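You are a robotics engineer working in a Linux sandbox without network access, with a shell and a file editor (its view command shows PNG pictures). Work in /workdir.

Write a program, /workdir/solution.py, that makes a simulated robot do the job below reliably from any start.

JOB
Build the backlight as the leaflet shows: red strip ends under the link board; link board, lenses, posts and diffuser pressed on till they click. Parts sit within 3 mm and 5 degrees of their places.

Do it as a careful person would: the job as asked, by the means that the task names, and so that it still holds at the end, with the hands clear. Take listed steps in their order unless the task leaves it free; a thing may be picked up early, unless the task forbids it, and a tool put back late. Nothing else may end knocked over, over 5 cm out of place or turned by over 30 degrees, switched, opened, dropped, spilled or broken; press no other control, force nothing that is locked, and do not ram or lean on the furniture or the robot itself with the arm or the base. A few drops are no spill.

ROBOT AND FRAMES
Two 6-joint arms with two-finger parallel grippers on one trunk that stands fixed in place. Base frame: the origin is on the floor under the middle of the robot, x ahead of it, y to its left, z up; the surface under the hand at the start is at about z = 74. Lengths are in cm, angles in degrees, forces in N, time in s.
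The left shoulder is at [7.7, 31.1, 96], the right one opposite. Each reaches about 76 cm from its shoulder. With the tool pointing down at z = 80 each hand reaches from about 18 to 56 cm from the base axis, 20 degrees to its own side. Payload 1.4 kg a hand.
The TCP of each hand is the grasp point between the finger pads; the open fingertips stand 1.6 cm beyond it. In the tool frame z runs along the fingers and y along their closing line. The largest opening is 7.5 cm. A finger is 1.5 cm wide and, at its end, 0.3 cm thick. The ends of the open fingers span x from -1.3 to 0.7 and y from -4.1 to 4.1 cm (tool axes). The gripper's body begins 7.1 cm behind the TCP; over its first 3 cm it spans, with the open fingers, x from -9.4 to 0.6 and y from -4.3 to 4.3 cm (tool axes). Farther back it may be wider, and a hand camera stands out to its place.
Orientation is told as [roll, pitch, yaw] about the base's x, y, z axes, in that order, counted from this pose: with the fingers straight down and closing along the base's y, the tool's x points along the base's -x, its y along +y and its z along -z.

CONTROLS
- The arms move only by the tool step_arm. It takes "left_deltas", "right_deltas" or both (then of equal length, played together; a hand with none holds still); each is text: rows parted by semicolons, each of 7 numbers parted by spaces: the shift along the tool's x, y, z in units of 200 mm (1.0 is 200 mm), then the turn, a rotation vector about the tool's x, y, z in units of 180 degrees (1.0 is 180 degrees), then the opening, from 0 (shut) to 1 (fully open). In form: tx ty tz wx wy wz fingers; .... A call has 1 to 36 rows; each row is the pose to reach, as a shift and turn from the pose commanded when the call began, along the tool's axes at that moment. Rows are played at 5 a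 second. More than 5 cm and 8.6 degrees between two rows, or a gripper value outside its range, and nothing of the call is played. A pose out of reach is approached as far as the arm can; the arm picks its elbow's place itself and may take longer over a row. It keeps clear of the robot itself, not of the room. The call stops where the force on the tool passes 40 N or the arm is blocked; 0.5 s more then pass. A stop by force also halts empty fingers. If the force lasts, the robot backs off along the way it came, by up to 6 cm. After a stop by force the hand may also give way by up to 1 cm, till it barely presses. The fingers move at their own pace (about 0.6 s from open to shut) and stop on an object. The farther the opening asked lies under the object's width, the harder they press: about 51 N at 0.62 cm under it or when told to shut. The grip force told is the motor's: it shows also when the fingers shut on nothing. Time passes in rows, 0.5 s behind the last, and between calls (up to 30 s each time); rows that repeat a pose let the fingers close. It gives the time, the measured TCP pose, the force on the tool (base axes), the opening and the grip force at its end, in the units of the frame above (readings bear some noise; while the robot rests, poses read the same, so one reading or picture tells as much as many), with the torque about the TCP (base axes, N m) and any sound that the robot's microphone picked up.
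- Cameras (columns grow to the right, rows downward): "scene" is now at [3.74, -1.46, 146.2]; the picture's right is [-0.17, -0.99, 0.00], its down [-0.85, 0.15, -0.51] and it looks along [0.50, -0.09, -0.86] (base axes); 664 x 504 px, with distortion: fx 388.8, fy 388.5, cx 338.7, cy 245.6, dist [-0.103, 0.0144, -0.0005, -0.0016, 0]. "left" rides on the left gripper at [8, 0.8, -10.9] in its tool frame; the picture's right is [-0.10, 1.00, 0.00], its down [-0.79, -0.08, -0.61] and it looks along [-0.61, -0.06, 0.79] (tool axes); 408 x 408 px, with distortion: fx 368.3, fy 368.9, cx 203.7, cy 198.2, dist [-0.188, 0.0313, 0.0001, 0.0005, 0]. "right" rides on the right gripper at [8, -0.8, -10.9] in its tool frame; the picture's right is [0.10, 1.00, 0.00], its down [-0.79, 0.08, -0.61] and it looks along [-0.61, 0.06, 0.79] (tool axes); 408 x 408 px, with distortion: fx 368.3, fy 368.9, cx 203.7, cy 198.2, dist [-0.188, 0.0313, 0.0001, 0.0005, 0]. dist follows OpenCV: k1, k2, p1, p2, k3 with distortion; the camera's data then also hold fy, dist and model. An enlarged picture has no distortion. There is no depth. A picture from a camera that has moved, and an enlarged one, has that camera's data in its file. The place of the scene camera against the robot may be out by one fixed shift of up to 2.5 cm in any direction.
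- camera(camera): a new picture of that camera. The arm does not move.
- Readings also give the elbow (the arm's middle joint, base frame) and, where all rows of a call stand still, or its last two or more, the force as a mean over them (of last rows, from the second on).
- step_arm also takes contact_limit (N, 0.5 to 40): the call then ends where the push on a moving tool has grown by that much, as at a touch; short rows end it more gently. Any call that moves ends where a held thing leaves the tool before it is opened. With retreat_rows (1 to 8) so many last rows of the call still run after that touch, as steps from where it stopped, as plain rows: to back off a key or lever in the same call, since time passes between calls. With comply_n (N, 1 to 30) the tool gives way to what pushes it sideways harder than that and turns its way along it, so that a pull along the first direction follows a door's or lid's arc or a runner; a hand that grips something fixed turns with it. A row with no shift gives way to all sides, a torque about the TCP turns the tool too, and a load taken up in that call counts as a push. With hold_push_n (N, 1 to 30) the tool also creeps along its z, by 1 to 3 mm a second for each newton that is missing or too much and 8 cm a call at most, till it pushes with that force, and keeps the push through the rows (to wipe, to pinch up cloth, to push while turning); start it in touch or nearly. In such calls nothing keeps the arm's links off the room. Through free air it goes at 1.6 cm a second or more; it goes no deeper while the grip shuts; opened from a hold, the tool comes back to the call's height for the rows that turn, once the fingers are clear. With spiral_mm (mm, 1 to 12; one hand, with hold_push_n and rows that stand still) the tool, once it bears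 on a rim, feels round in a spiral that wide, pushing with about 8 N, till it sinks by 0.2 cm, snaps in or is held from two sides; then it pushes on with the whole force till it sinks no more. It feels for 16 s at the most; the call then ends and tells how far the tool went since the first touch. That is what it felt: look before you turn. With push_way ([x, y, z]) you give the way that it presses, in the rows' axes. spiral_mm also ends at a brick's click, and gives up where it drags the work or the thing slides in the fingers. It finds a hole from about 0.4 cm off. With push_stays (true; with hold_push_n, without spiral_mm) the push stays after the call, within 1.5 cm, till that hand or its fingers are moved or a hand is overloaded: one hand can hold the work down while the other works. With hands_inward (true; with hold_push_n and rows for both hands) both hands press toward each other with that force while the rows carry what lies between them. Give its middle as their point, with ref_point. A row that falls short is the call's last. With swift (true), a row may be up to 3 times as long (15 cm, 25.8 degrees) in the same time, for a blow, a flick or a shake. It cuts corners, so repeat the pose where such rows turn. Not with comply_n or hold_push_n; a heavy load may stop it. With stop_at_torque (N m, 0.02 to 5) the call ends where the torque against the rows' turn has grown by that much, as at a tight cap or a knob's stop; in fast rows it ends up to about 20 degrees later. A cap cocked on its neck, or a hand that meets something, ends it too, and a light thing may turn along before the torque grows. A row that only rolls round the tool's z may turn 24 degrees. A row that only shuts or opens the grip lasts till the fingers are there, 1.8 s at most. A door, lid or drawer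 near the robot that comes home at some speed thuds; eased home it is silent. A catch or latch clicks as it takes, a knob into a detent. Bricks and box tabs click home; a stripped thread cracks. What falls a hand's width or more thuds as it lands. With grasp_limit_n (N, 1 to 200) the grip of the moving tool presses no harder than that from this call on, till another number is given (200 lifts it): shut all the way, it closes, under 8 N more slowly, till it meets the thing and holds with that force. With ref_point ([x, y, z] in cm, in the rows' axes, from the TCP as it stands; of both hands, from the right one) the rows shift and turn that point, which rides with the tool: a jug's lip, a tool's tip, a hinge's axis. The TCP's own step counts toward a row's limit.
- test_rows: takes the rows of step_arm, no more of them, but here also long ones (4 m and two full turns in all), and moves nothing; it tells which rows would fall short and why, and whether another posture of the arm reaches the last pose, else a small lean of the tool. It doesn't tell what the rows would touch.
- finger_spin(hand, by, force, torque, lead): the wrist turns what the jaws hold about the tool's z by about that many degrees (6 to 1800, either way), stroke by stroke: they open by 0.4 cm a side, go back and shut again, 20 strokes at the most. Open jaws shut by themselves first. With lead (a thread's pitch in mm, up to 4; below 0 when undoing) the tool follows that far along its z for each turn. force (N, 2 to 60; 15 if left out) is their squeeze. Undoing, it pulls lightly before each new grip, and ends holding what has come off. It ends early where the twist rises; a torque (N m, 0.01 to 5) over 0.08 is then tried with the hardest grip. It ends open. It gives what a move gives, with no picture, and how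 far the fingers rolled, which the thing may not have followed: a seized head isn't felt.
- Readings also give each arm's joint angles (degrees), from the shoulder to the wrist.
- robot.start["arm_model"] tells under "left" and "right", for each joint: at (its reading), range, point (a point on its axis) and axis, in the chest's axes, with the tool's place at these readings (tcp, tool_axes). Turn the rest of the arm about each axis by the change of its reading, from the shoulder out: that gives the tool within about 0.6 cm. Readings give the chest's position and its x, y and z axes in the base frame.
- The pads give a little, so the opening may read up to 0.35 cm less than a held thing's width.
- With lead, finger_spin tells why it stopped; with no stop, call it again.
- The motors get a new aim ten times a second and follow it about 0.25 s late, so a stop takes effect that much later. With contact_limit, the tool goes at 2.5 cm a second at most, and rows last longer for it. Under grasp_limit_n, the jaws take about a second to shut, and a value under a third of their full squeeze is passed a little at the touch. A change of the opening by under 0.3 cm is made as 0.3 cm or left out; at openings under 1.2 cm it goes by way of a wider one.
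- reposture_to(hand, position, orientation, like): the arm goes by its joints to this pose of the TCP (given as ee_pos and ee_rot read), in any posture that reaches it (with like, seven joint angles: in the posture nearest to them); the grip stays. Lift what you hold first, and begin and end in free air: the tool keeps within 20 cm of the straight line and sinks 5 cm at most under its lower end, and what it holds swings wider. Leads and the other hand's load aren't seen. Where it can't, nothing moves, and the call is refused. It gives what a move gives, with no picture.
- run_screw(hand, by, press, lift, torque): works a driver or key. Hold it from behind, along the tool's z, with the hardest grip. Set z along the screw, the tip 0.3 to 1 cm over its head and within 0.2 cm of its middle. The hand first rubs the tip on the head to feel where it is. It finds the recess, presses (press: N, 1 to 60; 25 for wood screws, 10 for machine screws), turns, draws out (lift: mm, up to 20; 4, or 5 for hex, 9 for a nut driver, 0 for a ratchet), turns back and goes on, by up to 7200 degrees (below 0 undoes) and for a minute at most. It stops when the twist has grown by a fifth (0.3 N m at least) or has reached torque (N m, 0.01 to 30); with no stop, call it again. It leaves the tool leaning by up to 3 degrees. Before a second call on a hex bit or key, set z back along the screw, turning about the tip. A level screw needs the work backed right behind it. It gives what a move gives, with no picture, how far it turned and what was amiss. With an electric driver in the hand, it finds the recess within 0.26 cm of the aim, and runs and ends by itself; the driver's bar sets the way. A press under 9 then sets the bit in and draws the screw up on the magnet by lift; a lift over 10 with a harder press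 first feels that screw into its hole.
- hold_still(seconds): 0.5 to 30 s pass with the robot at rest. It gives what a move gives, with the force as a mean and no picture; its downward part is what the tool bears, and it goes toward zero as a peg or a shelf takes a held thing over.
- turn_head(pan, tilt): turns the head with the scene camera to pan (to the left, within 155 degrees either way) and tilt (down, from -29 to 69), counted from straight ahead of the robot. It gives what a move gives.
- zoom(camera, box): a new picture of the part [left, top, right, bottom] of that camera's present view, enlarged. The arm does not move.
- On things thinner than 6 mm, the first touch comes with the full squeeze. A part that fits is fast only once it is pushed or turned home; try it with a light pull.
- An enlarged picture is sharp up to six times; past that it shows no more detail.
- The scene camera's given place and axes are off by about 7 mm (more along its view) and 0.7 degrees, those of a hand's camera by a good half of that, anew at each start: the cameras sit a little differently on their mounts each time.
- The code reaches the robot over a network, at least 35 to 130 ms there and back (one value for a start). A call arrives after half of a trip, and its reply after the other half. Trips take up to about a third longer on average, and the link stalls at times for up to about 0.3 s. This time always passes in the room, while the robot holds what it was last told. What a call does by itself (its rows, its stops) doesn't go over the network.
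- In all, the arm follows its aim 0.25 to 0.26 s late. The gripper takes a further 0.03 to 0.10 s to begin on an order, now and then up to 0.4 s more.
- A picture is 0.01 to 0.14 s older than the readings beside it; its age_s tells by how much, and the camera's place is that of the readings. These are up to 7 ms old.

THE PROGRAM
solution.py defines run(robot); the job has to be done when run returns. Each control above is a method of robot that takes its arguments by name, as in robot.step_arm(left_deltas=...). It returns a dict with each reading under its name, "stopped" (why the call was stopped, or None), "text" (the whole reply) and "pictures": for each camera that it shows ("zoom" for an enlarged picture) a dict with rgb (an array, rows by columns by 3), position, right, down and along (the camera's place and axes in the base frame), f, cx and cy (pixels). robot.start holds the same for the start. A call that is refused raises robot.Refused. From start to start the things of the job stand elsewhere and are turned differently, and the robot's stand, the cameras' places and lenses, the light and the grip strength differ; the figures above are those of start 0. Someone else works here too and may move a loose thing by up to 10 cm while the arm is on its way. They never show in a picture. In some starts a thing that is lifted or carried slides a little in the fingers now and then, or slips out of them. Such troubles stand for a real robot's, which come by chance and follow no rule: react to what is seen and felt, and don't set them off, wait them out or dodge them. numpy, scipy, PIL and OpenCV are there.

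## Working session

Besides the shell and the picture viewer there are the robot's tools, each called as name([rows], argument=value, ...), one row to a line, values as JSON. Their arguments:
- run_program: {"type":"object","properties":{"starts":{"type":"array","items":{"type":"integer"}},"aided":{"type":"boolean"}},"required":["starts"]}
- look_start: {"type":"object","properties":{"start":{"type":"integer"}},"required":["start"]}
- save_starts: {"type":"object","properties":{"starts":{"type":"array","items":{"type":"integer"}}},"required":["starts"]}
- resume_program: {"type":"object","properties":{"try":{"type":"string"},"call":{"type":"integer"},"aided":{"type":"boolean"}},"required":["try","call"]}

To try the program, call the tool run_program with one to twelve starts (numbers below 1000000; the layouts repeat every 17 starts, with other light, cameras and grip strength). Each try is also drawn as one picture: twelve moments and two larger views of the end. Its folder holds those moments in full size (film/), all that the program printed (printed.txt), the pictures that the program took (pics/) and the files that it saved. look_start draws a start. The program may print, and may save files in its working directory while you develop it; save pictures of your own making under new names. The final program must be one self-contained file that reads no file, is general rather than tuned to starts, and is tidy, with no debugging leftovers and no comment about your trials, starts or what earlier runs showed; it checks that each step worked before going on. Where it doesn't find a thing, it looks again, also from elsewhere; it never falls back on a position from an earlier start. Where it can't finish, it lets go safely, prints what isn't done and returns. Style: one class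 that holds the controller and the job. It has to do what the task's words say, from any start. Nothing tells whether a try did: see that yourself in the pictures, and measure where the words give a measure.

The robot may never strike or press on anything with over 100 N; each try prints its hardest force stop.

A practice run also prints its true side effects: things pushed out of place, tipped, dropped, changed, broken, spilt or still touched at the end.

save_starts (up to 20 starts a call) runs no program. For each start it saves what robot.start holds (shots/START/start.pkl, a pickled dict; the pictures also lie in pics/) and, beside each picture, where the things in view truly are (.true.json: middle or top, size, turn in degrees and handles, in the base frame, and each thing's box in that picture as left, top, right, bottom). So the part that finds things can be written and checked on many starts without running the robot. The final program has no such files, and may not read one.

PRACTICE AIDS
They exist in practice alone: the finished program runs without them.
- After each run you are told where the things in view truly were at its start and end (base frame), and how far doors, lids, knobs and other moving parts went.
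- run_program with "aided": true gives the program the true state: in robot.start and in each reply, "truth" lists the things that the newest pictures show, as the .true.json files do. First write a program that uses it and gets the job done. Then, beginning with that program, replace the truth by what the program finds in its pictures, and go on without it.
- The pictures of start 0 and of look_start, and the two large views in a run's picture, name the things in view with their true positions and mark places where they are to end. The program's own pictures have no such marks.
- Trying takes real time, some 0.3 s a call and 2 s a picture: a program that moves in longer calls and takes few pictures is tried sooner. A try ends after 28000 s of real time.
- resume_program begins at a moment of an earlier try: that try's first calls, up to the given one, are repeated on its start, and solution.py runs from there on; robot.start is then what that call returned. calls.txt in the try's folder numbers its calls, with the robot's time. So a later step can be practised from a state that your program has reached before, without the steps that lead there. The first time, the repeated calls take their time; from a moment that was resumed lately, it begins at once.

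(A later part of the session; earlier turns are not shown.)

```bash
cd /workdir; cat src/p4_find.py src/p5_plan.py
```

```text
    # ------------------------------------------------------------ finding things

    def loose(self, *kinds):
        return [thing for thing in self.things(*kinds) if thing.parent is None]

    def missing(self, kind):
        return COUNT[kind] - len(self.things(kind))

    def heights(self, *but):
        """A map of how high things stand on the table."""
        heights = self.ground.copy()
        for thing in self.things():
            if thing not in but and thing.parent not in self.arms.values():
                stamp(heights, SHAPES[thing.kind], self.where(thing))
        return heights

    def lens_of(self, picture):
        return self.where(picture.camera) @ picture.turned

    def spot(self, plan, pixels, height):
        """The points at a height that pixels of a plan show."""
        camera = self.lens_of(plan)
        rays = np.insert((pixels - plan.centre) / plan.focal, 2, 1, axis=-1) @ camera[:3, :3].T
        return camera[:3, 3] + rays * (height - camera[2, 3]) / rays[..., 2:]

    def table_spots(self, plan):
        return self.spot(plan, np.dstack(np.meshgrid(*map(np.arange, plan.size))), TABLE)

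    def covered(self, plan, things, swell=0.0, shapes=()):
        """The pixels of a plan that some things, or other shapes, cover."""
        mask, view = np.zeros(plan.size[::-1], np.uint8), inverse(self.lens_of(plan))
        for body, where in [*shapes, *((SHAPES[thing.kind], self.where(thing)) for thing in things)]:
            paint(mask, plan, body, view @ where, swell / plan.cell)
        return mask > 0

    def plan_of(self, pictures, camera, low, high, cell):
        plan = from_above(pictures, self.where(camera), low, high, cell)
        plan.camera = camera
        plan.seen &= ~self.covered(plan, (), 0.1, self.robot_shapes(camera))
        return plan

    def rests(self, plan, kind, pixel, anchor, axes, heights):
        """Guesses at a part, turned about like this, whose anchor point shows at a pixel: kind, pose and spread."""
        body, level = SHAPES[kind], TABLE + 0.5
        for _ in range(2):
            start = pose(self.spot(plan, pixel, level) - axes @ anchor, axes)
            level = carry(settle(body, start, heights), anchor)[2]
        poses = []
        for shift in 0.3 * np.array([0 * X, X, -X, Y, -Y]):
            where = settle(body, shifted(start, shift), heights)
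            where = shifted(where, self.spot(plan, pixel, carry(where, anchor)[2]) - carry(where, anchor))
            if all(abs(carry(where, body.corners) - carry(other, body.corners))[:, 2].max() > 0.15 for other in poses):
                poses.append(where)
        reach = np.maximum(abs((body.corners - body.middle) @ axes.T).max(axis=0), 0.9)
        for where in poses:
            flat = np.ptp(body.corners @ (where[2, :3] - axes[2])) < 0.15
            play = (0.03 if level < TABLE + 0.9 else 0.08) if flat else 0.3 if len(poses) > 1 else 0.08
            yield kind, where, np.array([0.3, 0.3, play, *np.degrees([*(0.6 * play / reach[1::-1]), 0.3 / reach.max()])])

    def posit(self, plan, guess):
        """Enters a guess among the things. The pan is never entered twice: it is moved, with all that sits in it."""
        kind, where, spread = guess
        thing = self.pan if kind == "pan" and self.pan else self.new_thing(kind, where, spread)
        self.reattach(thing, None, where, spread)
        self.tie(thing, plan.camera)
        return thing

    def adopt(self, plan, guesses, least, enough=0.9):
        """Matches guesses with a plan, and keeps the best if that much of its outline is found."""
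        best = None
        for guess in guesses:
            thing = self.posit(plan, guess)
            fit = self.compare(plan, thing)
            if thing is not self.pan:
                self.forget(thing)
            merit = fit.share - 0.004 * fit.surprise if fit and fit.count >= 24 else 0
            merit -= 0.14 * (guess[0] == "lens" and abs(guess[1][2, 2]) < 0.5)    # a lens seldom lies on its side
            self.log("guess", guess[0], guess[1][:3, 3], angle(guess[1][:3, 2], Z), merit)
            if merit > least:
                best, least = guess, merit
            if merit > enough:
                break
        if best is None:
            return None
        thing = self.posit(plan, best)
        self.observe(plan, thing, least=0)
        return thing

    def large_guesses(self, plan, kind, pixel, yaw):
        height = PATTERNS[kind][0]
        if kind in ("pan", "mat", "rack"):
            place = self.spot(plan, pixel, TABLE + height) - height * Z
            for turn in (yaw, yaw + 180) if kind == "pan" else (yaw,):
                yield kind, pose(place, spin(turn * Z)), np.array([0.6, 0.6, 0.02, 0.08, 0.08, 2])
            return
        heights = self.heights(*self.loose("lens", "post"))
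        for roll in (0, 90, -90, 180) if kind == "board" else (0,):
            yield from self.rests(plan, kind, pixel, height * Z, spin(yaw * Z) @ spin(roll * Y), heights)

    def find_large(self, plan, kind):
        """Looks for one more thing of a kind by its pattern of colours."""
        known = self.loose(kind) + [seat.thing for seat in self.seats if seat.thing]
        free = plan.seen & (table_top(plan)[1] if kind == "pan" else ~self.covered(plan, known, 0.2))
        masks = {name: mask & free for name, mask in colours(plan.rgb).items()}
        for score, pixel, yaw in pattern_peaks(masks, plan.cell, PATTERNS[kind][1], 4, 6):
            self.log("peak", kind, score)
            if score > 0.2:
                thing = self.adopt(plan, self.large_guesses(plan, kind, pixel, yaw), 0.6, 0.9 + (kind == "pan"))
                if thing:
                    return thing
        return None

    def small_guesses(self, plan, blot, heights):
        """Ways in which a lens or a post may lie at a pale blot, the likeliest first."""
        sizes, ways = np.linalg.eigh(np.cov(blot.T))
        yaw = heading(ways[:, 1] * (1, -1))
        posts = [("post", yaw, 90), ("post", yaw + 180, 90), ("post", 0, 0)]
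        lenses = [("lens", 0, 0), ("lens", 0, 180), ("lens", yaw + 90, 90), ("lens", yaw - 90, 90)]
        for kind, turn, tilt in lenses + posts if sizes[1] < 1.9 * sizes[0] else posts + lenses:
            if self.missing(kind) > -2:
                axes = spin(turn * Z) @ spin(tilt * Y)
                yield from self.rests(plan, kind, blot.mean(axis=0), SHAPES[kind].middle, axes, heights)

    def find_small(self, plan):
        """Looks for lenses and posts among the pale blots of a plan."""
        scale = 1 / plan.cell
        red, _, blue = cv2.split(cv2.GaussianBlur(plan.rgb, (0, 0), 0.08 * scale))
        free = plan.seen & ~self.covered(plan, self.things("diffuser", "board", "lens", "post") + self.loose("strip"), 0.2)
        pale = red - cv2.morphologyEx(red, cv2.MORPH_OPEN, np.ones((int(2.6 * scale) | 1,) * 2, np.uint8)) > 45
        strips = self.covered(plan, self.things("strip"), 0.2) & free
        floor = self.covered(plan, (), 0, [(PAN_MOUTH, self.where(self.pan))]) & free & ~strips
        if floor.any():
            pale[floor] = blue[floor] > 1.13 * np.percentile(blue[floor], 65)
        if strips.any():    # on a white strip a lens stands out by its tint
            tint = (blue / (red + 1))[strips]
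            pale[strips] = tint > 1.045 * np.median(tint)
        pale &= (red > 115) & colours(plan.rgb)["plain"] & free & ~height_at(self.beyond, self.table_spots(plan))
        pale = cv2.morphologyEx(pale.astype(np.uint8), cv2.MORPH_OPEN, disc(0.3 * scale))
        pale = cv2.morphologyEx(pale, cv2.MORPH_CLOSE, disc(scale))
        heights = cv2.morphologyEx(self.heights(*self.things("lens", "post")), cv2.MORPH_OPEN, np.ones((5, 5), np.uint8))
        for _ in range(25):
            _, density, _, peak = cv2.minMaxLoc(cv2.GaussianBlur(pale.astype(np.float32), (0, 0), 0.5 * scale))
            if density < 0.55:
                break
            near = cv2.circle(np.zeros_like(pale), peak, int(2 * scale), 1, -1) & pale
            labels = cv2.connectedComponents(near)[1]
            blot = np.argwhere(labels == labels[peak[::-1]] if labels[peak[::-1]] else near)[:, ::-1]
            self.log("blot", density, len(blot) / scale ** 2)
            thing = self.adopt(plan, self.small_guesses(plan, blot, heights), 0.66) if len(blot) < 8 * scale ** 2 else None
            pale[self.covered(plan, [thing] if thing else (), 0.2)] = 0
            cv2.circle(pale, peak, int(0.9 * scale), 0, -1)

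    def chart(self, plan):
        """Maps the bare table, what lies beyond it, and the tall things behind the parts."""
        blue, table = table_top(plan)
        other = plan.seen & ~blue & ~self.covered(plan, self.things(), 0.5, [(PAN_MOUTH, self.where(self.pan))])
        other = cv2.morphologyEx(other.astype(np.uint8), cv2.MORPH_OPEN, disc(2.5 / plan.cell))
        other = cv2.morphologyEx(other, cv2.MORPH_CLOSE, np.ones((int(4 / plan.cell) | 1,) * 2, np.uint8)) > 0
        spots = self.table_spots(plan)
        tall = other & ((spots[..., 0] > 52) | (spots[..., 1] > 46))
        floor = cv2.dilate(np.uint8(colours(plan.rgb)["light"] & plan.seen & ~table), disc(1 / plan.cell)) > 0
        cells = np.dstack([*(MAP_CORNER[:, None, None] + CELL * np.indices(MAP_SIZE)), np.full(MAP_SIZE, TABLE)])
        pixels = np.clip(project(plan, carry(inverse(self.lens_of(plan)), cells)), 0, plan.size - 1).astype(int)
        self.bare, self.beyond, tall = (mask[pixels[..., 1], pixels[..., 0]]
                                        for mask in (table & ~other, tall | floor | (spots[..., 0] > FARTHEST), tall))
        self.ground = np.float32(TABLE + 20 * tall)

    def overview(self):
        """A plan of the whole table from the scene camera, with the hands out of the way."""
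        self.park_both()
        tiles = [prepare(self.call("zoom", camera="scene", box=tile)["pictures"]["zoom"]) for tile in TILES]
        self.head = self.head or self.new_thing("camera", tiles[0].told, [1.2] * 3 + [0.5] * 3)
        return self.plan_of(tiles, self.head, (14, -78), (84, 66), 0.1)

    def find_pan(self, plan):
        """Makes sure of the pan's place. Tells whether it is new."""
        if self.pan and self.observe(plan, self.pan, (0.05, 0.05, 0, 0, 0, 0.2), least=0.72) is not False:
            return False
        before = self.pan.local if self.pan else None
        pan = self.find_large(plan, "pan")
        if not pan and before is None:
            raise RuntimeError("the pan is not in view")
        if not pan:
            self.posit(plan, ("pan", before, (0.3, 0.3, 0.02, 0.08, 0.08, 1)))
        self.pan = pan or self.pan
        return before is None or norm(twist_to(self.pan.local, before)[:2]) > 0.3

    def survey(self):
        """Brings the list of things in line with what the scene camera shows. Tells whether the pan has moved."""
        plan = self.overview()
        moved = self.find_pan(plan)
        for thing in self.loose():
            if thing is not self.pan and self.observe(plan, thing, least=0.8) is False:
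                self.forget(thing)
        for kind in ("mat", "rack", "diffuser", "strip", "board"):
            while self.missing(kind) and self.find_large(plan, kind):
                pass
        if not self.holder():
            self.chart(plan)
        self.find_small(plan)
        self.up_to_date = True
        return moved

    def viewpoint(self, arm, target, turn):
        """The easiest tool pose, rolled by a turn, from which a hand's camera looks at a point."""
        tools, costs = [], []
        for lean, side, distance in itertools.product(range(-30, 41, 10), (-20, 0, 20), (23, 28, 34)):
            axes = spin(heading(target - shoulder(arm.hand)) * Z) @ spin(-lean * Y) @ spin(side * X) @ spin(turn * Z) @ DOWN
            tools.append(pose(target - axes @ (distance * SIGHT + arm.mount[:3, 3]), axes))
            costs.append(distance / 4 + (angle(axes @ SIGHT, -Z) / 25) ** 2)
        tools, points = np.array(tools), hand_points(FULL_OPENING)
        costs += self.effort(arm, tools)
        costs[hits_plate(shifted(tools, -2 * X), points) | (clearance(self.ground, tools, points) < 7)] = np.inf
        return tools[costs.argmin()] if np.isfinite(costs.min()) else None

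    def rummage(self, arm, picture, target):
        """Looks for parts that are not on the list in a picture of a hand's camera."""
        plan = self.plan_of([picture], arm.camera, target[:2] - 16, target[:2] + 16, 0.07)
        for kind in ("strip", "board"):
            if self.missing(kind):
                self.find_large(plan, kind)
        self.find_small(plan)

    def peer(self, target, turn, thing=None):
        """Looks at a spot with the nearer hand's camera; a thing that is said to lie there is found anew."""
        arm = self.arms["left" if target[1] > 0 else "right"]
        tool = self.viewpoint(arm, target, turn)
        if tool is not None:
            arm.opening = FULL_OPENING
            self.go(arm, tool)
            picture = self.snap(arm)
            if thing:
                self.forget(thing)
            self.take_in(picture)
            self.rummage(arm, picture, target)

    def search(self, kind):
        """Looks over the table with the hands' cameras for a part that the scene camera does not show."""
        spots = [self.where(self.pan)[:3, 3]]
        spots += [np.array([x, y, TABLE]) for x in (24, 42, 58) for y in (-45, -25, -5, 15, 35)]
        for target, turn in itertools.product(spots, (-70, 70)):
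            if not self.loose(kind):
                self.peer(target, turn)

    def calibrate(self, arm):
        """Learns an arm's errors from views of its own fingers and of the pan. Tells whether the pan was seen."""
        seen = 0
        for turn, opening in ((-60, 7.5), (60, 2), (0, 4.5)):
            tool = self.viewpoint(arm, self.where(self.pan)[:3, 3], turn)
            if tool is not None:
                arm.opening = opening
                self.go(arm, tool)
                picture = self.snap(arm)
                for finger in range(2):
                    body, where = self.fingers(arm)[finger]
                    self.observe(picture, arm, body=body, where=where)
                if self.observe(picture, self.pan):
                    seen += 1
                    self.take_in(picture, self.pan)
        return seen > 1

    def log(self, *words):
        pass

    # ------------------------------------------------------------ planning

    def holder(self):
        return next((arm for arm in self.arms.values() if arm.grasp), None)

    def effort(self, arm, tools):
        return strain(arm.hand, self.true_joints(arm, tools), tools)

    def visit_costs(self, arm, tools, heights=None, points=None):
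        """The cost of coming down to each tool pose: infinite where the hand can't, or would meet something."""
        costs = self.effort(arm, tools)
        index = np.flatnonzero(np.isfinite(costs))
        above = shifted(tools[index], APPROACH * Z)
        barred = hits_plate(tools[index], BODY_POINTS) | hits_plate(above, BODY_POINTS)
        barred |= joint_margin(self.true_joints(arm, above)) < 0.5
        if heights is not None:
            overlap = -clearance(heights, tools[index], points)
            costs[index] += 30 * np.maximum(overlap - 0.05, 0)
            barred |= overlap > 0.25
        costs[index[barred]] = np.inf
        for failed in self.setbacks:
            apart, alike = norm(tools[:, :3, 3] - failed[:3, 3]), (tools[:, :3, :3] * failed[:3, :3]).sum(axis=1)
            costs += 3 * (apart < 9) * (alike[:, 1] ** 2 > 0.9) + 3 * (apart < 2) * (alike[:, 2] > 0.98)
        return costs

    def picks(self, thing, where):
        """The grasps that the arms can reach on a part that lies like this."""
        heights = self.heights(thing)
        found, options = grasps(thing.kind, where, heights), []
        for arm in self.arms.values() if found else ():
            costs = self.visit_costs(arm, where @ np.array([grasp.hold for grasp in found]))
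            options += [Record(**vars(grasp), arm=arm, thing=thing, heights=heights, effort=grasp.cost + cost)
                        for grasp, cost in zip(found, costs) if np.isfinite(cost)]
        return options

    def candidates(self, kind):
        """The grasps on the loose parts of a kind; parts that lie in the pan come first."""
        options = {False: [], True: []}
        for thing in self.loose(kind):
            in_pan = (abs(carry(inverse(self.where(self.pan)), self.where(thing)[:3, 3])[:2]) < (14, 9)).all()
            options[in_pan] += self.picks(thing, self.where(thing))
        return options[True] or options[False]

    def seat_plan(self, grasp, seat):
        """The cost of taking a part to its seat with a grasp, and the best of the part's turns there."""
        ways = SYMMETRY[seat.kind]
        tools = self.where(self.pan) @ seat.local @ ways @ grasp.hold
        costs = 1.5 * self.visit_costs(grasp.arm, tools, grasp.heights, hand_points(grasp.width + 0.5, grasp.width))
        return costs.min(), ways[costs.argmin()]

    def free_places(self, seat, heights):
        """Places where a part may be left on its way to a seat, with a cost for each."""
        heights = np.where(self.bare, heights, TABLE + 20)
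        edges = cv2.morphologyEx(heights, cv2.MORPH_GRADIENT, np.ones((3, 3), np.uint8)) > 0.2
        room = cv2.distanceTransform(np.uint8(~edges), cv2.DIST_L2, 3) * CELL
        spots = MAP_CORNER + 10 * CELL * np.argwhere(self.bare[::10, ::10])
        goal = carry(self.where(self.pan), seat.local[:3, 3])
        next_hand = min(SIDE, key=lambda hand: norm(shoulder(hand) - goal))
        costs = ((norm(spots - shoulder(next_hand)[:2]) - 38) / 9) ** 2 + np.maximum(30 - spots[:, 0], 0)
        costs += 10 / np.clip(height_at(room, spots), 1, 6) if seat.kind in ROUND else 1
        best = np.argsort(costs)[:800]
        places = shifted(np.tile(turns(30), (len(best), 1, 1)), np.repeat(np.c_[spots[best], 0 * best], 12, axis=0))
        places[:, 2, 3] = beds(seat.kind, places, heights)
        safe = np.isfinite(places[:, 2, 3])
        return Record(poses=places[safe], costs=np.repeat(costs[best], 12)[safe])

    def rest_plans(self, grasp, places, limit=np.inf):
        """Ways to set a part down from a grasp, so that it stands better or lies nearer; the best first."""
        options = []
        for poise in poises(grasp.thing.kind, grasp.hold, grasp.width + 0.8)[:6]:
            if poise.cost > limit:
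                break
            tools, rests = places.poses @ poise.tool, places.poses @ poise.rest
            best = np.argsort(places.costs + self.visit_costs(grasp.arm, tools))[:150]
            costs = self.visit_costs(grasp.arm, tools[best], grasp.heights, hand_points(grasp.width + 0.8))
            options += [Record(tool=tools[k], rest=rests[k], flips=poise.flips, cost=cost + poise.cost + places.costs[k])
                        for k, cost in zip(best, costs) if np.isfinite(cost)]
        return sorted(options, key=lambda option: option.cost)

    def best_grasp(self, options, seat, by_stages=True):
        """The grasp that gets a part to a seat most easily, at once or by way of a resting place."""
        best, least, places = None, np.inf, {}
        options = sorted(options, key=lambda grasp: grasp.effort)
        for grasp in options:
            if grasp.effort < least:
                grasp.total = grasp.effort + self.seat_plan(grasp, seat)[0]
                best, least = (grasp, grasp.total) if grasp.total < least else (best, least)
        for grasp in options if by_stages else ():
            ahead = grasp.effort + self.detour
            if ahead < least:
                key = grasp.thing.number
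                places[key] = places.get(key) or self.free_places(seat, grasp.heights)
                plans = self.rest_plans(grasp, places[key], least - ahead)
                if plans and ahead + plans[0].cost < least:
                    best = grasp
                    grasp.total = least = ahead + plans[0].cost
        return best

    def best_rest(self, grasp, seat):
        """The way to set a held part down from which it gets on best, or None."""
        tried = []
        for plan in self.rest_plans(grasp, self.free_places(seat, grasp.heights)):
            if all(norm(twist_to(plan.rest, other.rest) * (1, 1, 1, 0.1, 0.1, 0.06)) > 3.5 for other in tried):
                onward = self.best_grasp(self.picks(grasp.thing, plan.rest), seat, plan.flips > 0)
                plan.total = plan.cost + (onward.total if onward else 100)
                tried.append(plan)
            if len(tried) >= (4 if any(other.total < 100 for other in tried) else 10):
                break
        return min(tried, key=lambda plan: plan.total, default=None)

    def drag_plans(self, thing):
        """Ways to slide a part with the closed fingertips to where it can be pinched."""
        body, where, points = SHAPES[thing.kind], self.where(thing), hand_points(0)
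        heights, all_heights, middle = self.heights(thing), self.heights(), carry(where, body.middle)
        for degrees in range(0, 360, 30):
            way = spin(degrees * Z) @ X
            path = np.array([shifted(where, way * length) for length in np.linspace(0.5, DRAG, 10)])
            if clearance(heights, path, body.points).min() < -0.15 or not height_at(self.bare, middle + DRAG * way):
                continue
            onward = min((grasp.effort for grasp in self.picks(thing, path[-1])), default=np.inf)
            rear = min(((middle - carry(where, body.corners)) @ way).max(), 5)
            for arm in self.arms.values() if np.isfinite(onward) else ():
                tools, costs = [], []
                for lean, roll, back in itertools.product(range(-30, 67, 6), range(-90, 91, 45), (1.1, 0.5, 0.1, -0.3)):
                    axes = spin(heading(middle - shoulder(arm.hand)) * Z) @ spin(-lean * Y) @ spin(roll * Z) @ DOWN
                    tip = axes @ points[(points[:24] @ axes[2]).argmin()]
                    tools.append(pose(middle - (rear + back) * way - tip, axes))
                    costs.append(onward - 8 * back)
                tools = np.array(tools)
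                tools[:, 2, 3] -= np.minimum(clearance(all_heights, tools, points), clearance(heights, tools, points) - 0.25)
                costs += self.visit_costs(arm, tools) + self.visit_costs(arm, shifted(tools, DRAG * way), heights, points)
                costs[clearance(all_heights, shifted(tools, way), points) > 0.1] = np.inf
                if np.isfinite(costs.min()):
                    yield Record(arm=arm, thing=thing, way=way, cost=costs.min(), hold=inverse(where) @ tools[costs.argmin()])
```

```bash
cd /workdir; cat src/p6_handle.py src/p7_job.py
```

```text
    # ------------------------------------------------------------ handling

    def lift(self, arm, height=APPROACH):
        self.glide(arm, shifted(self.where(arm), height * Z))

    def come_over(self, arm, thing, hold):
        """Travels to a point over a loose part and makes sure that the part still lies there."""
        before = self.where(thing)
        self.go(arm, shifted(before @ hold, APPROACH * Z))
        picture, seen = self.look_at(arm, thing)
        if seen or self.observe(picture, thing, ASTRAY, least=0.75) is not False:
            return
        self.forget(thing)
        self.rummage(arm, picture, before[:3, 3])
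        self.up_to_date &= self.missing(thing.kind) <= 0
        raise RuntimeError(f"the {thing.kind} does not lie as it did")

    def pick(self, grasp):
        arm, thing = grasp.arm, grasp.thing

        def goal(height=0.0):
            return shifted(self.where(thing) @ grasp.hold, height * Z)

        arm.opening = grasp.opening
        self.setbacks.append(goal())
        self.come_over(arm, thing, grasp.hold)
        if (clearance(self.heights(thing), goal(), hand_points(grasp.opening, grasp.width)) < -0.3
                or joint_margin(self.true_joints(arm, goal())) < 0.3):
            raise RuntimeError(f"the {thing.kind} needs another grasp")
        for height in (1.5, 0.6):
            self.glide(arm, goal(height))
            self.look_at(arm, thing, goal()[:3, 3])
        for _ in range(4):
            miss = twist_to(goal(), self.where(arm))
            if miss[2] < -0.1:
                self.glide(arm, goal(), 0.5, free=False)
            elif norm(miss[:2]) > 0.2 and not grasp.thin:
                self.trim(arm, goal()[:3, 3], miss * (1, 1, 0, 0, 0, 0))
        self.log("at grasp", twist_to(goal(), self.where(arm)))
        if twist_to(goal(), self.where(arm))[2] < -0.6:
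            raise RuntimeError(f"something keeps the fingers from the {thing.kind}")
        if grasp.thin:
            self.push(arm, 3)
        if thing.kind in ROUND:    # its size in a close view tells how far off it is
            self.look_at(arm, thing, carry(self.where(thing), SHAPES[thing.kind].middle), 55)
        offset = twist_to(inverse(self.where(arm)) @ goal(), np.eye(4))
        self.up_to_date, was_up_to_date = False, self.up_to_date
        width = self.grip(arm, 0)
        self.log("width", width, offset)
        if not -0.36 < width - grasp.width < 0.15:
            raise RuntimeError(f"the fingers missed the {thing.kind}")
        # The pads centre the part and turn it square; in their own plane it stays as it lay.
        held = nudged(np.eye(4), offset * (1, 0, 1, 0, 1, 0)) @ inverse(grasp.hold)
        self.reattach(thing, arm, self.where(arm) @ held, [0.1, 0.05, 0.1, 1.5, 1.5, 1])
        arm.grasp, self.up_to_date = grasp, was_up_to_date
        self.lift(arm)
        self.check_hold(arm, self.snap(arm, None if SHAPES[thing.kind].radius > 6 else self.where(arm)[:3, 3]))
        self.setbacks.pop()

    def check_hold(self, arm, picture):
        """Sees how the held part sits in the fingers, for it may have slid."""
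        grasp = arm.grasp
        if self.reply[arm.hand + "_width"] < grasp.width - 0.5:
            raise RuntimeError(f"the {grasp.thing.kind} has left the fingers")
        fits = [self.compare(picture, grasp.thing, doubt) for doubt in (CREPT, SLID)]
        fits = [fit for fit in fits if fit and fit.count >= 24 and fit.share > 0.5]
        if fits:
            self.absorb(max(fits, key=lambda fit: fit.share - 0.06 * (fit is not fits[0])))
        self.log("hold", [(round(fit.share, 2), fit.count, round(fit.surprise)) for fit in fits],
                 twist_to(grasp.thing.local @ grasp.hold, np.eye(4)))
        grasp.hold = inverse(grasp.thing.local)
        return bool(fits)

    def let_go(self, arm, gap):
        self.grip(arm, self.reply[arm.hand + "_width"] + gap)
        arm.grasp = None

    def put_down(self, arm, plan):
        """Sets the held part down on the way to its seat."""
        thing, carried = arm.grasp.thing, plan.tool @ arm.grasp.thing.local

        def goal(height):
            return shifted(carried @ inverse(thing.local), height * Z)

        self.detour += DETOUR
        self.go(arm, goal(APPROACH))
        picture = self.snap(arm)
        self.check_hold(arm, picture)
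        self.take_in(picture, thing)
        if angle(goal(0)[:3, 2], plan.tool[:3, 2]) > 5:
            raise RuntimeError(f"the {thing.kind} has turned in the fingers")
        self.glide(arm, goal(0.6))
        self.glide(arm, goal(0), 0.5, free=False)
        self.push(arm, 2.5, rows=2)
        self.push(arm, 0, rows=1)
        miss = twist_to(self.where(thing), carried)
        self.log("put", miss)
        self.let_go(arm, 0.9)
        self.reattach(thing, None, nudged(plan.rest, miss * (1, 1, 0, 0, 0, 1)), [0.2, 0.2, 0.03, 0.7, 0.7, 4])
        self.tie(thing, arm)
        self.lift(arm)
        self.come_over(arm, thing, inverse(self.where(thing)) @ shifted(self.where(arm), -APPROACH * Z))

    def drag(self, plan):
        """Slides a part with the closed fingertips, resting lightly on it or just behind it."""
        arm, thing = plan.arm, plan.thing
        arm.opening = 0.0
        self.come_over(arm, thing, plan.hold)
        self.glide(arm, shifted(self.where(thing) @ plan.hold, Z))
        self.look_at(arm, thing, self.where(thing)[:3, 3])
        start = self.where(thing) @ plan.hold
        self.setbacks.append(start)
        self.forget(thing)
        self.up_to_date = False
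        self.glide(arm, start, 0.5, free=False)
        self.push(arm, 2)
        load = self.loaded(arm, 2)
        path = [self.motor_joints(arm, shifted(start, length * plan.way)) + load for length in np.linspace(1, DRAG + 1, 6)]
        self.play(arm, self.rows_along(arm, path, 0.15))
        self.lift(arm)

    def press(self, arm, hardest):
        """Presses down, harder and harder, till something clicks. Tells whether it did."""
        before, force = self.clicks, 8.0
        while True:
            self.attempt(self.push, arm, force)
            felt = norm(self.reply[arm.hand + "_ft_force"])
            self.log("push", force, self.reply[arm.hand + "_ft_force"], self.clicks - before)
            harder = min(force + 6, hardest, force * 38 / max(felt, 1))
            if self.clicks > before or harder < force + 1:
                break
            force = harder
        self.attempt(self.push, arm, 0.5, 2)
        return self.clicks > before

    def look_at_seat(self, arm, near):
        """Sees the held part and the pan in one picture, and makes sure that the pan has not been moved."""
        thing = arm.grasp.thing
        point = carry(self.where(arm), 1.5 * Z) if near and SHAPES[thing.kind].radius < 6 else None
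        picture = self.snap(arm, point, 110)
        self.check_hold(arm, picture)
        fits = [self.compare(picture, node) for node in self.things() if self.pan in (node, node.parent)]
        fits = [fit for fit in fits if fit and fit.count >= 24]
        self.log("seat", [(fit.node.kind, round(fit.share, 2), fit.count, round(fit.surprise)) for fit in fits])
        if not near and fits and sum(fit.share * fit.count for fit in fits) < 0.5 * sum(fit.count for fit in fits):
            self.up_to_date = False
            raise RuntimeError("the pan is not where it was")
        for fit in fits:
            self.observe(picture, fit.node, least=0.52)
        if thing.kind == "diffuser":
            self.observe(self.view_of_pan(), thing, least=0.55)

    def view_of_pan(self):
        """An enlarged picture of the pan from the scene camera."""
        lens = prepare(self.robot.start["pictures"]["scene"])
        pixel = project(lens, carry(inverse(self.where(self.head)), self.where(self.pan)[:3, 3] + 3 * Z))
        box_ = [*(pixel - (125, 95)).astype(int).tolist(), *(pixel + (125, 95)).astype(int).tolist()]
        picture = prepare(self.call("zoom", camera="scene", box=box_)["pictures"]["zoom"])
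        picture.camera, picture.turned = self.head, np.eye(4)
        return picture

    def miss(self, thing, goal, where):
        """The twist that takes a part from a pose to its goal, and how far that moves the part's holes sideways."""
        twist = twist_to(goal, where) * (1, 1, 1, 1, 1, thing.kind not in ROUND)
        return twist, norm(twist[:2]) + np.radians(abs(twist[5])) * 0.6 * SHAPES[thing.kind].radius

    def line_up(self, arm, entry):
        """Brings the held part, by looking and trimming, to where the shoulder will lower it into its place."""
        thing = arm.grasp.thing
        for attempt in range(8):
            self.look_at_seat(arm, near=True)
            where = self.where(thing)
            height = where[2, 3] - entry()[2, 3]
            miss, aside = self.miss(thing, entry(), self.lowered(arm, where, height))
            self.log("miss", height, miss)
            slant = norm(miss[3:5]) / (1 + 0.15 * attempt)
            if not 0.15 < height < 0.9 or norm(miss[:2]) > 0.5 or slant > (1.1 if SHAPES[thing.kind].radius > 6 else 3):
                if height < 0.9:
                    self.lift(arm, 1.2)
                self.glide(arm, self.lowered(arm, entry(), -HOVER) @ inverse(thing.local))
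            elif aside > 0.07 + 0.03 * attempt:
                self.trim(arm, where[:3, 3], miss)
            else:
                return
        raise RuntimeError(f"the {thing.kind} can't be lined up")

    def ease_in(self, arm, place):
        """Lowers the held part by the shoulder alone; if it lands on top of its pins, slides it till it drops over them."""
        thing, clicks = arm.grasp.thing, self.clicks
        slide, drop = np.zeros(6), twist_to(self.where(thing), place())[2]
        for overshoot in (0.15, 0.3, 0.45, 0.6, 0):
            self.trim(arm, self.where(thing)[:3, 3], slide, drop + 0.27)
            self.log("down", twist_to(self.where(thing), place(0)))
            self.look_at_seat(arm, near=True)
            miss, aside = self.miss(thing, place(UNPRESSED[thing.kind]), self.where(thing))
            self.log("seen down", twist_to(self.where(thing), place(0)))
            if self.clicks > clicks or np.hypot(aside, min(miss[2], 0)) < (0.5 if thing.kind == "diffuser" else 0.22):
                return
            if aside > 0.8 or miss[2] < -0.8:    # something may lie in the way
                self.up_to_date = False
                break
            slide, drop = miss * (1 + overshoot / max(aside, 0.25)), 0
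        raise RuntimeError(f"the {thing.kind} came down beside its place")

    def install(self, arm, seat, turn):
        """Takes the held part to its seat, presses it home and lets go."""
        thing = arm.grasp.thing

        def place(height=ENTRY[seat.kind]):
            return shifted(self.where(self.pan) @ seat.local @ turn, height * Z)

        self.setbacks.append(place(0) @ inverse(thing.local))
        self.go(arm, place(APPROACH) @ inverse(thing.local))
        self.look_at_seat(arm, near=False)
        tool = place(0) @ inverse(thing.local)
        if (clearance(self.heights(), tool, hand_points(arm.grasp.width)) < -0.3
                or joint_margin(self.true_joints(arm, tool)) < 0.3):
            raise RuntimeError(f"the {thing.kind} has turned in the fingers")
        self.glide(arm, shifted(self.lowered(arm, place(), -HOVER), 0.9 * Z) @ inverse(thing.local))
        self.look_at_seat(arm, near=True)
        self.glide(arm, self.lowered(arm, place(), -HOVER) @ inverse(thing.local))
        self.line_up(arm, place)
        before = self.clicks
        self.ease_in(arm, place)
        if seat.kind in ("strip", "diffuser"):
            self.push(arm, PUSH[seat.kind])
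            self.log("pushed", twist_to(self.where(thing), place(0)))
            if twist_to(self.where(thing), place(0))[2] > 0.28 + 0.3 * (seat.kind == "diffuser"):
                raise RuntimeError(f"the {thing.kind} does not go down")
            self.push(arm, 0.5, rows=2)
        elif self.clicks == before and not self.press(arm, min(PUSH[seat.kind] + 2 * len(self.setbacks), 38)):
            raise RuntimeError(f"the {thing.kind} did not click")
        self.let_go(arm, 0.6)
        self.reattach(thing, self.pan, place(0), 0.02)
        self.loosen(self.pan, (0.03, 0.03, 0, 0, 0, 0.1))
        seat.thing = thing
        self.setbacks.pop()
        self.lift(arm)
        if seat.kind == "strip":
            self.check_seat(seat, self.snap(arm))

    def check_seat(self, seat, picture):
        """Measures how a part that does not click lies; one that is not down on its place counts as loose again."""
        thing = seat.thing
        home = thing.local
        self.take_in(picture, thing)
        seen = self.observe(picture, thing, (0.2, 0.2, 0.2, 2, 1, 1), least=0.55)
        ends = SHAPES[thing.kind].corners
        apart = norm(carry(thing.local, ends) - carry(home, ends)).max()
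        self.log("check", seen, apart, twist_to(thing.local, home))
        if seen is False or apart > (0.36 if seat.kind == "strip" else 0.6):
            seat.thing, self.up_to_date = None, bool(seen) and self.up_to_date
            self.reattach(thing, None, self.where(thing), [0.1, 0.1, 0.1, 1, 1, 1])
            raise RuntimeError(f"the {thing.kind} is not down on its place")
        self.reattach(thing, self.pan, self.where(self.pan) @ home, [0.04, 0.04, 0.03, 0.3, 0.1, 0.2])

    def press_on(self, spot):
        """Presses with closed fingertips on a spot, given in the pan's frame. Tells whether something clicked."""
        point, options = carry(self.where(self.pan), spot), []
        for arm, lean, roll in itertools.product(self.arms.values(), range(-10, 31, 5), range(-90, 91, 30)):
            axes = spin(heading(point - shoulder(arm.hand)) * Z) @ spin(-lean * Y) @ spin(roll * Z) @ DOWN
            tool = pose(point - FINGER_TIP * axes[:, 2], axes)
            options.append(Record(cost=self.visit_costs(arm, tool[None])[0] + abs(lean) / 10, arm=arm, tool=tool))
        best = min(options, key=lambda option: option.cost)
        if not np.isfinite(best.cost):
            return False
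        best.arm.opening = 0.0
        self.go(best.arm, shifted(best.tool, 2 * Z))
        self.grip(best.arm, 0, rows=2)
        self.glide(best.arm, best.tool, 0.4, free=False)
        clicked = self.press(best.arm, 38)
        self.lift(best.arm, 3)
        return clicked

    # ------------------------------------------------------------ the job

    def get_bearings(self):
        """Finds the things, and learns how arms and cameras truly stand."""
        self.call("turn_head", pan=0, tilt=58)
        self.survey()
        for _ in range(3):
            seen = [self.calibrate(arm) for arm in self.arms.values()]
            if not self.survey() and all(seen):
                break
            for arm in self.arms.values():
                self.loosen(arm, JOINT_ERROR_SPREAD.ravel())
                self.loosen(arm.parent, BASE_SPREAD)
        self.oriented = True

    def recover(self):
        """After a mishap: frees the hands from the work, and notes a part that has been lost."""
        for arm in self.arms.values():
            width = self.reply[arm.hand + "_width"]
            if arm.grasp and width < arm.grasp.width - 0.5:
                self.forget(arm.grasp.thing)
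                arm.grasp, self.up_to_date = None, False
            if not arm.grasp and arm.opening < width + 0.3:
                self.grip(arm, width + 0.8)
            low = carry(self.where(arm), self.bulk(arm))[:, 2].min()
            if low < TABLE + 4.2:
                self.lift(arm, TABLE + 4.8 - low)

    def advance(self, seat):
        """Does the next thing that brings a part nearer to a seat."""
        if not self.up_to_date:
            self.survey()
        arm = self.holder()
        if arm:
            grasp = arm.grasp
            grasp.heights = self.heights()
            cost, turn = self.seat_plan(grasp, seat)
            plan = self.best_rest(grasp, seat) if cost > self.detour else None
            self.log("holding", cost, plan and (plan.cost, plan.total, plan.flips, plan.rest[:3, 3]))
            if plan and plan.total + self.detour - DETOUR / 2 < cost:
                return self.put_down(arm, plan)
            return self.install(arm, seat, turn) if np.isfinite(cost) else self.unload()
        if not self.loose(seat.kind):
            self.survey()
            self.search(seat.kind)
        grasp = self.best_grasp(self.candidates(seat.kind), seat)
        if grasp:
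            self.log("pick", seat.kind, grasp.arm.hand, self.where(grasp.thing)[:3, 3], grasp.effort, grasp.total, grasp.width,
                     grasp.hold[:3, 3], angle((self.where(grasp.thing) @ grasp.hold)[:3, 2], -Z), grasp.thin)
            return self.pick(grasp)
        plans = [plan for thing in self.loose(seat.kind) for plan in self.drag_plans(thing)]
        if plans:
            return self.drag(min(plans, key=lambda plan: plan.cost))
        for thing in self.loose(seat.kind)[:1]:
            self.peer(self.where(thing)[:3, 3], next(self.rolls), thing)
        raise RuntimeError(f"no {seat.kind} can be reached")

    def persist(self, what, done, step, *arguments):
        """Repeats a step, through some mishaps, till something is done."""
        self.setbacks, self.detour, mishaps = [], DETOUR, 0
        for _ in range(30):
            if not self.attempt(step, *arguments):
                mishaps += 1
                self.attempt(self.recover)
            if done():
                return
            if mishaps > 9:
                break
        raise RuntimeError(f"gave up on {what}")

    def fill(self, seat):
        self.persist(f"a {seat.kind}", lambda: seat.thing, self.advance, seat)

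    def inspect(self):
        """Makes sure that the parts put in so far are on their places, before the next one covers them."""
        self.survey()
        picture = self.view_of_pan()
        self.observe(picture, self.pan)
        self.log("inspect", [(seat.kind[0], *(lambda f: (round(f.share, 2), f.count, round(f.surprise)) if f else ())(self.compare(picture, seat.thing))) for seat in self.seats if seat.thing])
        for seat in self.seats:
            if seat.thing and self.observe(picture, seat.thing, least=0.7 if seat.kind == "strip" else 0.4) is False:
                self.note(f"a {seat.kind} has left its place")
                self.forget(seat.thing)
                seat.thing, self.up_to_date = None, False

    def close_cover(self):
        """Presses the diffuser home: in its middle, else along its frame."""
        self.park_both()
        self.check_seat(self.seats[-1], self.view_of_pan())
        self.closed = any(self.press_on(spot) for spot in COVER_SPOTS)
        if not self.closed:
            raise RuntimeError("the diffuser did not click")

    def next_seat(self):
        return next((seat for seat in self.seats if not seat.thing), None)

    def assemble(self):
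        self.persist("finding the things", lambda: self.oriented, self.get_bearings)
        for _ in range(len(self.seats) + 8):
            if self.next_seat() and self.next_seat().kind in ("board", "diffuser"):
                self.attempt(self.inspect)
            if self.next_seat():
                self.fill(self.next_seat())
            elif not self.attempt(self.close_cover):
                self.recover()
            if self.closed:
                return

    def unload(self):
        """Lays a part that is still in a hand on a free place, as it hangs in the fingers."""
        arm = self.holder()
        if arm:
            thing, heights = arm.grasp.thing, self.heights()
            places = self.free_places(next(seat for seat in self.seats if seat.kind == thing.kind), heights)
            tools = self.where(arm)[None]
            if len(places.poses):
                tools = places.poses @ pose(axes=self.where(thing)[:3, :3]) @ inverse(thing.local)
            tools[:, 2, 3] -= clearance(heights, tools, self.bulk(arm))
            tool = tools[self.visit_costs(arm, tools).argmin()]
            self.go(arm, shifted(tool, APPROACH * Z))
            self.glide(arm, tool, free=False)
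            self.let_go(arm, 1.2)
            self.forget(thing)
            self.up_to_date = False
            self.lift(arm)

    def build(self):
        self.attempt(self.assemble)
        for step in (self.recover, self.unload, self.recover, self.park_both):
            self.attempt(step)
        undone = [seat.kind for seat in self.seats if not seat.thing] + ["the diffuser's click"] * (not self.closed)
        self.note("not done: " + ", ".join(undone) if undone else "the backlight is built")


def run(robot):
    Backlight(robot).build()
```

```bash
cd /workdir/dev; nproc; cat mock.py; cat d3.py; cat devhead.py devlib.py
```

```text
2
from off import *
from d3 import load
import copy
class Mock:
    Refused=KeyError
    def __init__(s,d,start):
        s.start=start;s.d=d;s.r=dict(d.reply);s.cmd={h:d.read_tool(h) for h in SIDE};s.t=0;s.calls=0;s.pics=0;s.warn=[]
    def out(s,**k):
        r=dict(s.r,time_s=s.t,stopped=None,heard=None,text="",**k);return r
    def step_arm(s,**k):
        (key,txt),=k.items();h=key[:-7];rows=np.array([[float(x) for x in r.split()] for r in txt.split(';')]);prev=s.cmd[h];a=s.d.arms[h]
        assert len(rows)<=36
        for r in rows:
            T=s.cmd[h]@pose(r[:3]*20,spin(r[3:6]*180));st=inverse(prev)@T
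            if norm(st[:3,3])>5 or norm(spin_of(st))>8.6: raise KeyError('row too long %s %s'%(norm(st[:3,3]),norm(spin_of(st))))
            j=solve_joints(h,T)
            if joint_margin(j)<0: s.warn.append('limit %s %s'%(h,j))
            W=s.d.footing(a)@forward(h,j+s.d.joint_errors(a,j))
            if hits_plate(shifted(W,.4*X)[None],s.d.bulk(a))[0]: s.warn.append('plate %s %s'%(h,W[:3,3]))
            if not s.d.pushing and clearance(s.d.ground+(s.d.ground<75)*-5,W,s.d.bulk(a))<0: s.warn.append('tall %s %s'%(h,W[:3,3]))
            prev=T
        s.cmd[h]=T;s.t+=len(rows)/5+.7;s.calls+=1
        j=solve_joints(h,T)
        if not s.d.pushing: s.r[h+'_ee_pos']=T[:3,3];s.r[h+'_ee_rot']=Rotation.from_matrix(T[:3,:3]@DOWN).as_euler('xyz',degrees=True)
        w=rows[-1,6]*7.5;s.r[h+'_width']=max(w,s.d.between.get(h,0)-.1)
        r=s.out()
        if s.d.pushing>10: r['heard']='snap'
        return r
    def turn_head(s,**k): return s.out()
class Sim(Backlight):
    pushing=0;between={}
    def survey(s): 
        for a in s.arms.values(): s.park(a)
        s.up_to_date=True;s.robot.pics+=6;return False
    def snap(s,*a): s.robot.pics+=1
    def take_in(s,p,*b): return s.things()
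    def observe(s,*a,**k): return True
    def compare(s,*a,**k): return None
    def view_of_pan(s): return None
    def inspect(s): pass
    def rummage(s,*a): pass
    def peer(s,*a): pass
    def push(s,a,f,rows=3):
        s.pushing=f+1e-3;Backlight.push(s,a,f,rows);s.pushing=0
    def lower(s,a,p,d): Backlight.lower(s,a,p,d-.25)
    def pick(s,g): s.between={g.arm.hand:g.width};s.story.append('%s%s%.0f%s'%(g.thing.kind[0],g.arm.hand[0].upper(),g.effort,'t'*int(g.thin)));Backlight.pick(s,g)
    def let_go(s,a,g): Backlight.let_go(s,a,g);s.between={}
    def put_down(s,a,p): s.story.append('v%d@%.1f'%(p.flips,carry(p.rest,SHAPES[a.grasp.thing.kind].corners)[:,2].min()-74));Backlight.put_down(s,a,p)
    def drag(s,p):
        W=s.where(p.thing);s.story.append('DRAG');Backlight.drag(s,p);s.new_thing(p.thing.kind,shifted(W,DRAG*p.way),[.1]*6)
    def note(s,t): s.story.append('<%s>'%t)
    def install(s,a,seat,turn): Backlight.install(s,a,seat,turn);s.story.append('|')
def loadc(run_,st):
    f='/tmp/surv_%d_%d.pk'%(run_,st)
    if not os.path.exists(f):
        d,T=load(run_,st);d.survey();del d.park;start=d.robot.start;d.robot=None;d.numbers=None;pickle.dump((d.__dict__,start),open(f,'wb'))
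    D,start=pickle.load(open(f,'rb'));d=Sim.__new__(Sim);d.__dict__.update(D);d.numbers=itertools.count(1000);d.robot=Mock(d,start);d.story=[]
    for a in d.arms.values(): a.trail*=0;a.aim=a.joints
    return d
if __name__=='__main__':
  for a in sys.argv[2:]:
    run_,ss=a.split(':')
    for s in map(int,ss.split(',')):
        d=loadc(int(run_),s)
        if sys.argv[1]=='v': d.log=lambda *a:print('     ',*map(fmt,a))
        t0=time.time();d.build();R=d.robot
        print(s,'cpu %.0f t %.0f calls %d pics %d'%(time.time()-t0,R.t,R.calls,R.pics),' '.join(d.story),len(R.warn),R.warn[:1],flush=True)
from off import *
class Replay:
    """feeds stored tiles to survey()"""
    Refused=KeyError
    def __init__(s,start,tiles): s.start=start;s.tiles=list(tiles);s.k=0
    def zoom(s,**k): s.k+=1;return {'pictures':{'zoom':s.tiles[(s.k-1)%len(s.tiles)]}}
def load(run,s):
    if run==8:
        L=pickle.load(open(rundir(8,s)+'/log.pkl','rb'));L=[('start',{},L[0])]+L[1];i=[k for k,e in enumerate(L) if e[0]=='camera'][0];Z_=L[i+1:i+6]
    else:
        L=readlog(run,s);i=[k for k,e in enumerate(L) if e[0]=='zoom' and e[1].get('camera')=='scene'][0]-1;Z_=L[i+1:i+7]
    T={}
    for e in L[i:i+7]:
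        for t in truth(e[2]): T[(t['name'],tuple(t['centre']))]=t
    last=[e[2] for e in L[:i+1] if 'left_ee_pos' in e[2]][-1]
    st=L[0][2] if L[0][0]=='start' else pickle.load(open('/workdir/shots/%d/start.pkl'%(s%17),'rb'))
    d=Backlight(Replay(st,[e[2]['pictures']['zoom'] for e in Z_]));d.reply=last;d.park=lambda a:None
    for h,a in d.arms.items(): a.joints=solve_joints(h,d.read_tool(h))
    return d,list(T.values())
def check(d,T):
    T=[t for t in T if t['name'] in NAMES];pan=[t for t in T if 'pan' in t['name']][0]
    M=true_pose(pan)@inverse(d.where(d.pan));used=set();o=[]
    for n in d.things(*NAMES.values()):
        W=M@d.where(n);c=SHAPES[n.kind].corners;mid=carry(W,(c.min(0)+c.max(0))/2)
        k=int(np.argmin([norm(mid-t['centre'])+9*(NAMES[t['name']]!=n.kind) for t in T]));t=T[k];e=mid-t['centre'];tilt=angle(W[:3,2],Z);used.add(k)
        ax=angle(W[:3,2],true_pose(t)[:3,2]) if t['tilt'] in(0,90) and n.kind!='board' else abs(tilt-t['tilt'])
        if n.kind=='pan': continue
        if norm(e)>.6 or ax>5 or abs(e[2])>.15: o.append('%s %s err %s tilt %.0f/%d ax %.0f'%(n.kind,t['centre'],e,tilt,t['tilt'],ax))
    o+=['MISSING %s %s'%(t['name'],t['centre']) for k,t in enumerate(T) if k not in used]
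    print('   ',{k:d.missing(k) for k in COUNT if d.missing(k)},'\n     '.join(o))
if __name__=='__main__':
  for a in sys.argv[2:]:
    run_,ss=a.split(':')
    for s in map(int,ss.split(',')):
        d,T=load(int(run_),s)
        if sys.argv[1]=='v': d.log=lambda *a:print('     ',*map(fmt,a))
        t0=time.time();d.survey();print(s,'%.1fs'%(time.time()-t0));check(d,T)
import os
os.environ.setdefault('OPENBLAS_NUM_THREADS','1')

import pickle,time,traceback,zlib
np.set_printoptions(precision=2,suppress=True,linewidth=200)
NAMES={'backlight pan':'pan','light strip':'strip','frosted lens':'lens','support post':'post','link board':'board','framed diffuser':'diffuser'}
class Tap:
    def __init__(s,robot):
        s._r=robot;s.start=robot.start;s.Refused=robot.Refused;s.n=0;s.f=open('log.pk','wb');s.truth=[];s.dump(('start',{},robot.start))
    def dump(s,e):
        name,k,r=e;r=dict(r);r['pictures']={c:{**p,'rgb':cv2.imencode('.png',np.ascontiguousarray(p['rgb']))[1]} for c,p in r.get('pictures',{}).items()}
        pickle.dump((name,k,r),s.f);s.f.flush()
    def __getattr__(s,name):
        def call(**k):
            r=getattr(s._r,name)(**k);s.n+=1;s.dump((name,k,r))
            if r.get('pictures'):
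                T=r.get('truth',[]);s.truth=T['things'] if isinstance(T,dict) else T
            return r
        return call
LOG=open('dev.txt','w',buffering=1) if not os.environ.get('OFFLINE') else None
def say(*a): print(*a,file=LOG)
def true_pose(t):
    k=NAMES[t['name']];return pose(t['centre'],spin((t['yaw']+(180 if k=='post' and t['tilt']>45 else 0))*Z)@spin((90 if t['tilt']>60 else 0)*Y))@pose((0,0,-t['size'][2]/2))
def fmt(x):
    if isinstance(x,(float,np.floating)): return '%.2f'%x
    if isinstance(x,(tuple,list)): return '('+' '.join(fmt(y) for y in x)+')'
    if isinstance(x,np.ndarray): return '['+' '.join('%.2f'%y for y in x.ravel())+']'
    return str(x)
class TimeUp(Exception): pass
class Dev(Backlight):
    limit=1600;stop_after=None
    def log(s,*a):
        if a[0] not in('guess','blot','peak') or s.robot.n>12: say(s.robot.n,'%.0f'%s.reply['time_s'],*map(fmt,a))
    def note(s,t): s.log('NOTE',str(t))
    def call(s,c,**k):
        if s.reply['time_s']>s.limit: raise TimeUp()
        r=Backlight.call(s,c,**k)
        if r.get('heard'): s.log('HEARD',r['heard'])
        return r
    def tru(s,thing):
        """true and estimated middle, in the pan's frame"""
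        T=[t for t in s.robot.truth if NAMES.get(t['name'])==thing.kind];P=[t for t in s.robot.truth if 'pan' in t['name']]
        if P: s.tp=true_pose(P[0])
        if not T or not hasattr(s,'tp') or not s.pan: return ''
        c=SHAPES[thing.kind].corners;m=carry(s.tp@inverse(s.where(s.pan))@s.where(thing),(c.min(0)+c.max(0))/2)
        t=min(T,key=lambda t:norm(m-t['centre']))
        return 'err %s tilt %.0f/%d'%(fmt(m-t['centre']),angle(s.where(thing)[:3,2],Z),t['tilt'])
    def check_hold(s,arm,pic):
        r=Backlight.check_hold(s,arm,pic);s.log('  true',s.tru(arm.grasp.thing));return r
    def survey(s):
        r=Backlight.survey(s);s.log('SURVEY moved',r,{k:s.missing(k) for k in COUNT if s.missing(k)});return r
    def observe(s,picture,node,doubt=0,least=0.62,**finger):
        s.last=None;r=Backlight.observe(s,picture,node,doubt,least,**finger);f=s.last
        if r is False or (r and f.surprise>12 and least>0): s.log('   obs',r,node.kind,node.number,s.where(node)[:3,3],f.share,f.count,'s%.0f'%f.surprise)
        return r
    def compare(s,*a,**k): s.last=Backlight.compare(s,*a,**k);return s.last
    def grip(s,arm,o,rows=4):
        if o==0 and getattr(s,'target',None) is not None and s.target in s.nodes: s.log('  target',s.tru(s.target))
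        return Backlight.grip(s,arm,o,rows)
    def pick(s,g): s.target=g.thing;Backlight.pick(s,g);s.target=None
    def drag(s,p): s.log('DRAG',p.thing.kind,p.arm.hand,s.where(p.thing)[:3,3],p.way,p.cost);Backlight.drag(s,p)
    def press_on(s,spot): s.log('PRESS',spot);r=Backlight.press_on(s,spot);s.view_of_pan();s.log('  true',[(t['centre'],t['tilt']) for t in s.robot.truth if t['name'] in('framed diffuser','backlight pan')]);return r
    def fill(s,seat):
        s.log('==== SEAT',sum(x.thing is not None for x in s.seats),seat.kind);Backlight.fill(s,seat)
def run(robot):
    d=Dev(Tap(robot))
    try: d.build()
    except TimeUp: d.log('TIME UP')
    except Exception: say(traceback.format_exc());print(traceback.format_exc()[-300:])
    print('filled',sum(x.thing is not None for x in d.seats),'t',d.reply['time_s'])
```

```bash
cd /workdir/dev; (python3 d3.py q 14:12,15,5,9 13:0,13,16,7 12:11,14,2,4,6 > /tmp/r1.txt 2>&1 &  python3 d3.py q 8:1,7,8,12,16 9:0,3,5,9,10,13,15 > /tmp/r2.txt 2>&1; wait); cat /tmp/r1.txt /tmp/r2.txt | cut -c1-200
```

```text
12 10.4s
    {} post [54.9, 43.6, 75.2] err [0.44 0.07 0.01] tilt 90/90 ax 91
     post [53.1, 27.2, 75.2] err [0.28 0.07 0.02] tilt 90/90 ax 89
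     post [56.5, 24.4, 75.2] err [ 0.21 -0.05  0.06] tilt 89/90 ax 91
15 11.5s
    {} 
5 10.8s
    {} post [36.1, 6.5, 74.6] err [-0.03  0.01 -0.2 ] tilt 92/90 ax 88
9 11.6s
    {} 
0 12.6s
    {} 
13 12.1s
    {} 
16 11.1s
    {'strip': 1} 
7 11.8s
    {} 
11 12.0s
    {} 
14 11.3s
    {} strip [30.2, 27.8, 75.1] err [-0.1   0.08 -0.08] tilt 10/4 ax 6
     post [40.7, 33.4, 75.2] err [-0.15  0.06  0.07] tilt 89/90 ax 66
2 11.2s
    {} strip [29.1, 30.5, 75.6] err [ 0.32  0.57 -0.04] tilt 4/6 ax 2
4 11.5s
    {} strip [34.6, 35.7, 75.6] err [ 0.35  0.2  -0.16] tilt 4/0 ax 4
6 10.5s
    {} strip [21.4, 28.3, 75.6] err [ 0.26  0.32 -0.11] tilt 0/6 ax 6
1 11.8s
    {} 
7 11.8s
    {} 
8 10.5s
    {} 
12 10.9s
    {} post [54.9, 43.6, 75.2] err [ 0.43  0.09 -0.  ] tilt 90/90 ax 92
     post [53.1, 27.2, 75.2] err [0.28 0.08 0.01] tilt 90/90 ax 90
     post [56.5, 24.4, 75.2] err [ 0.21 -0.04  0.05] tilt 89/90 ax 91
16 12.0s
    {'strip': 1} 
0 11.6s
    {} 
3 10.6s
    {} 
5 11.4s
    {} post [36.1, 6.5, 74.6] err [-0.06  0.01 -0.13] tilt 90/90 ax 88
9 11.3s
    {} 
10 10.4s
    {} 
13 11.3s
    {} 
15 12.0s
    {} 
```

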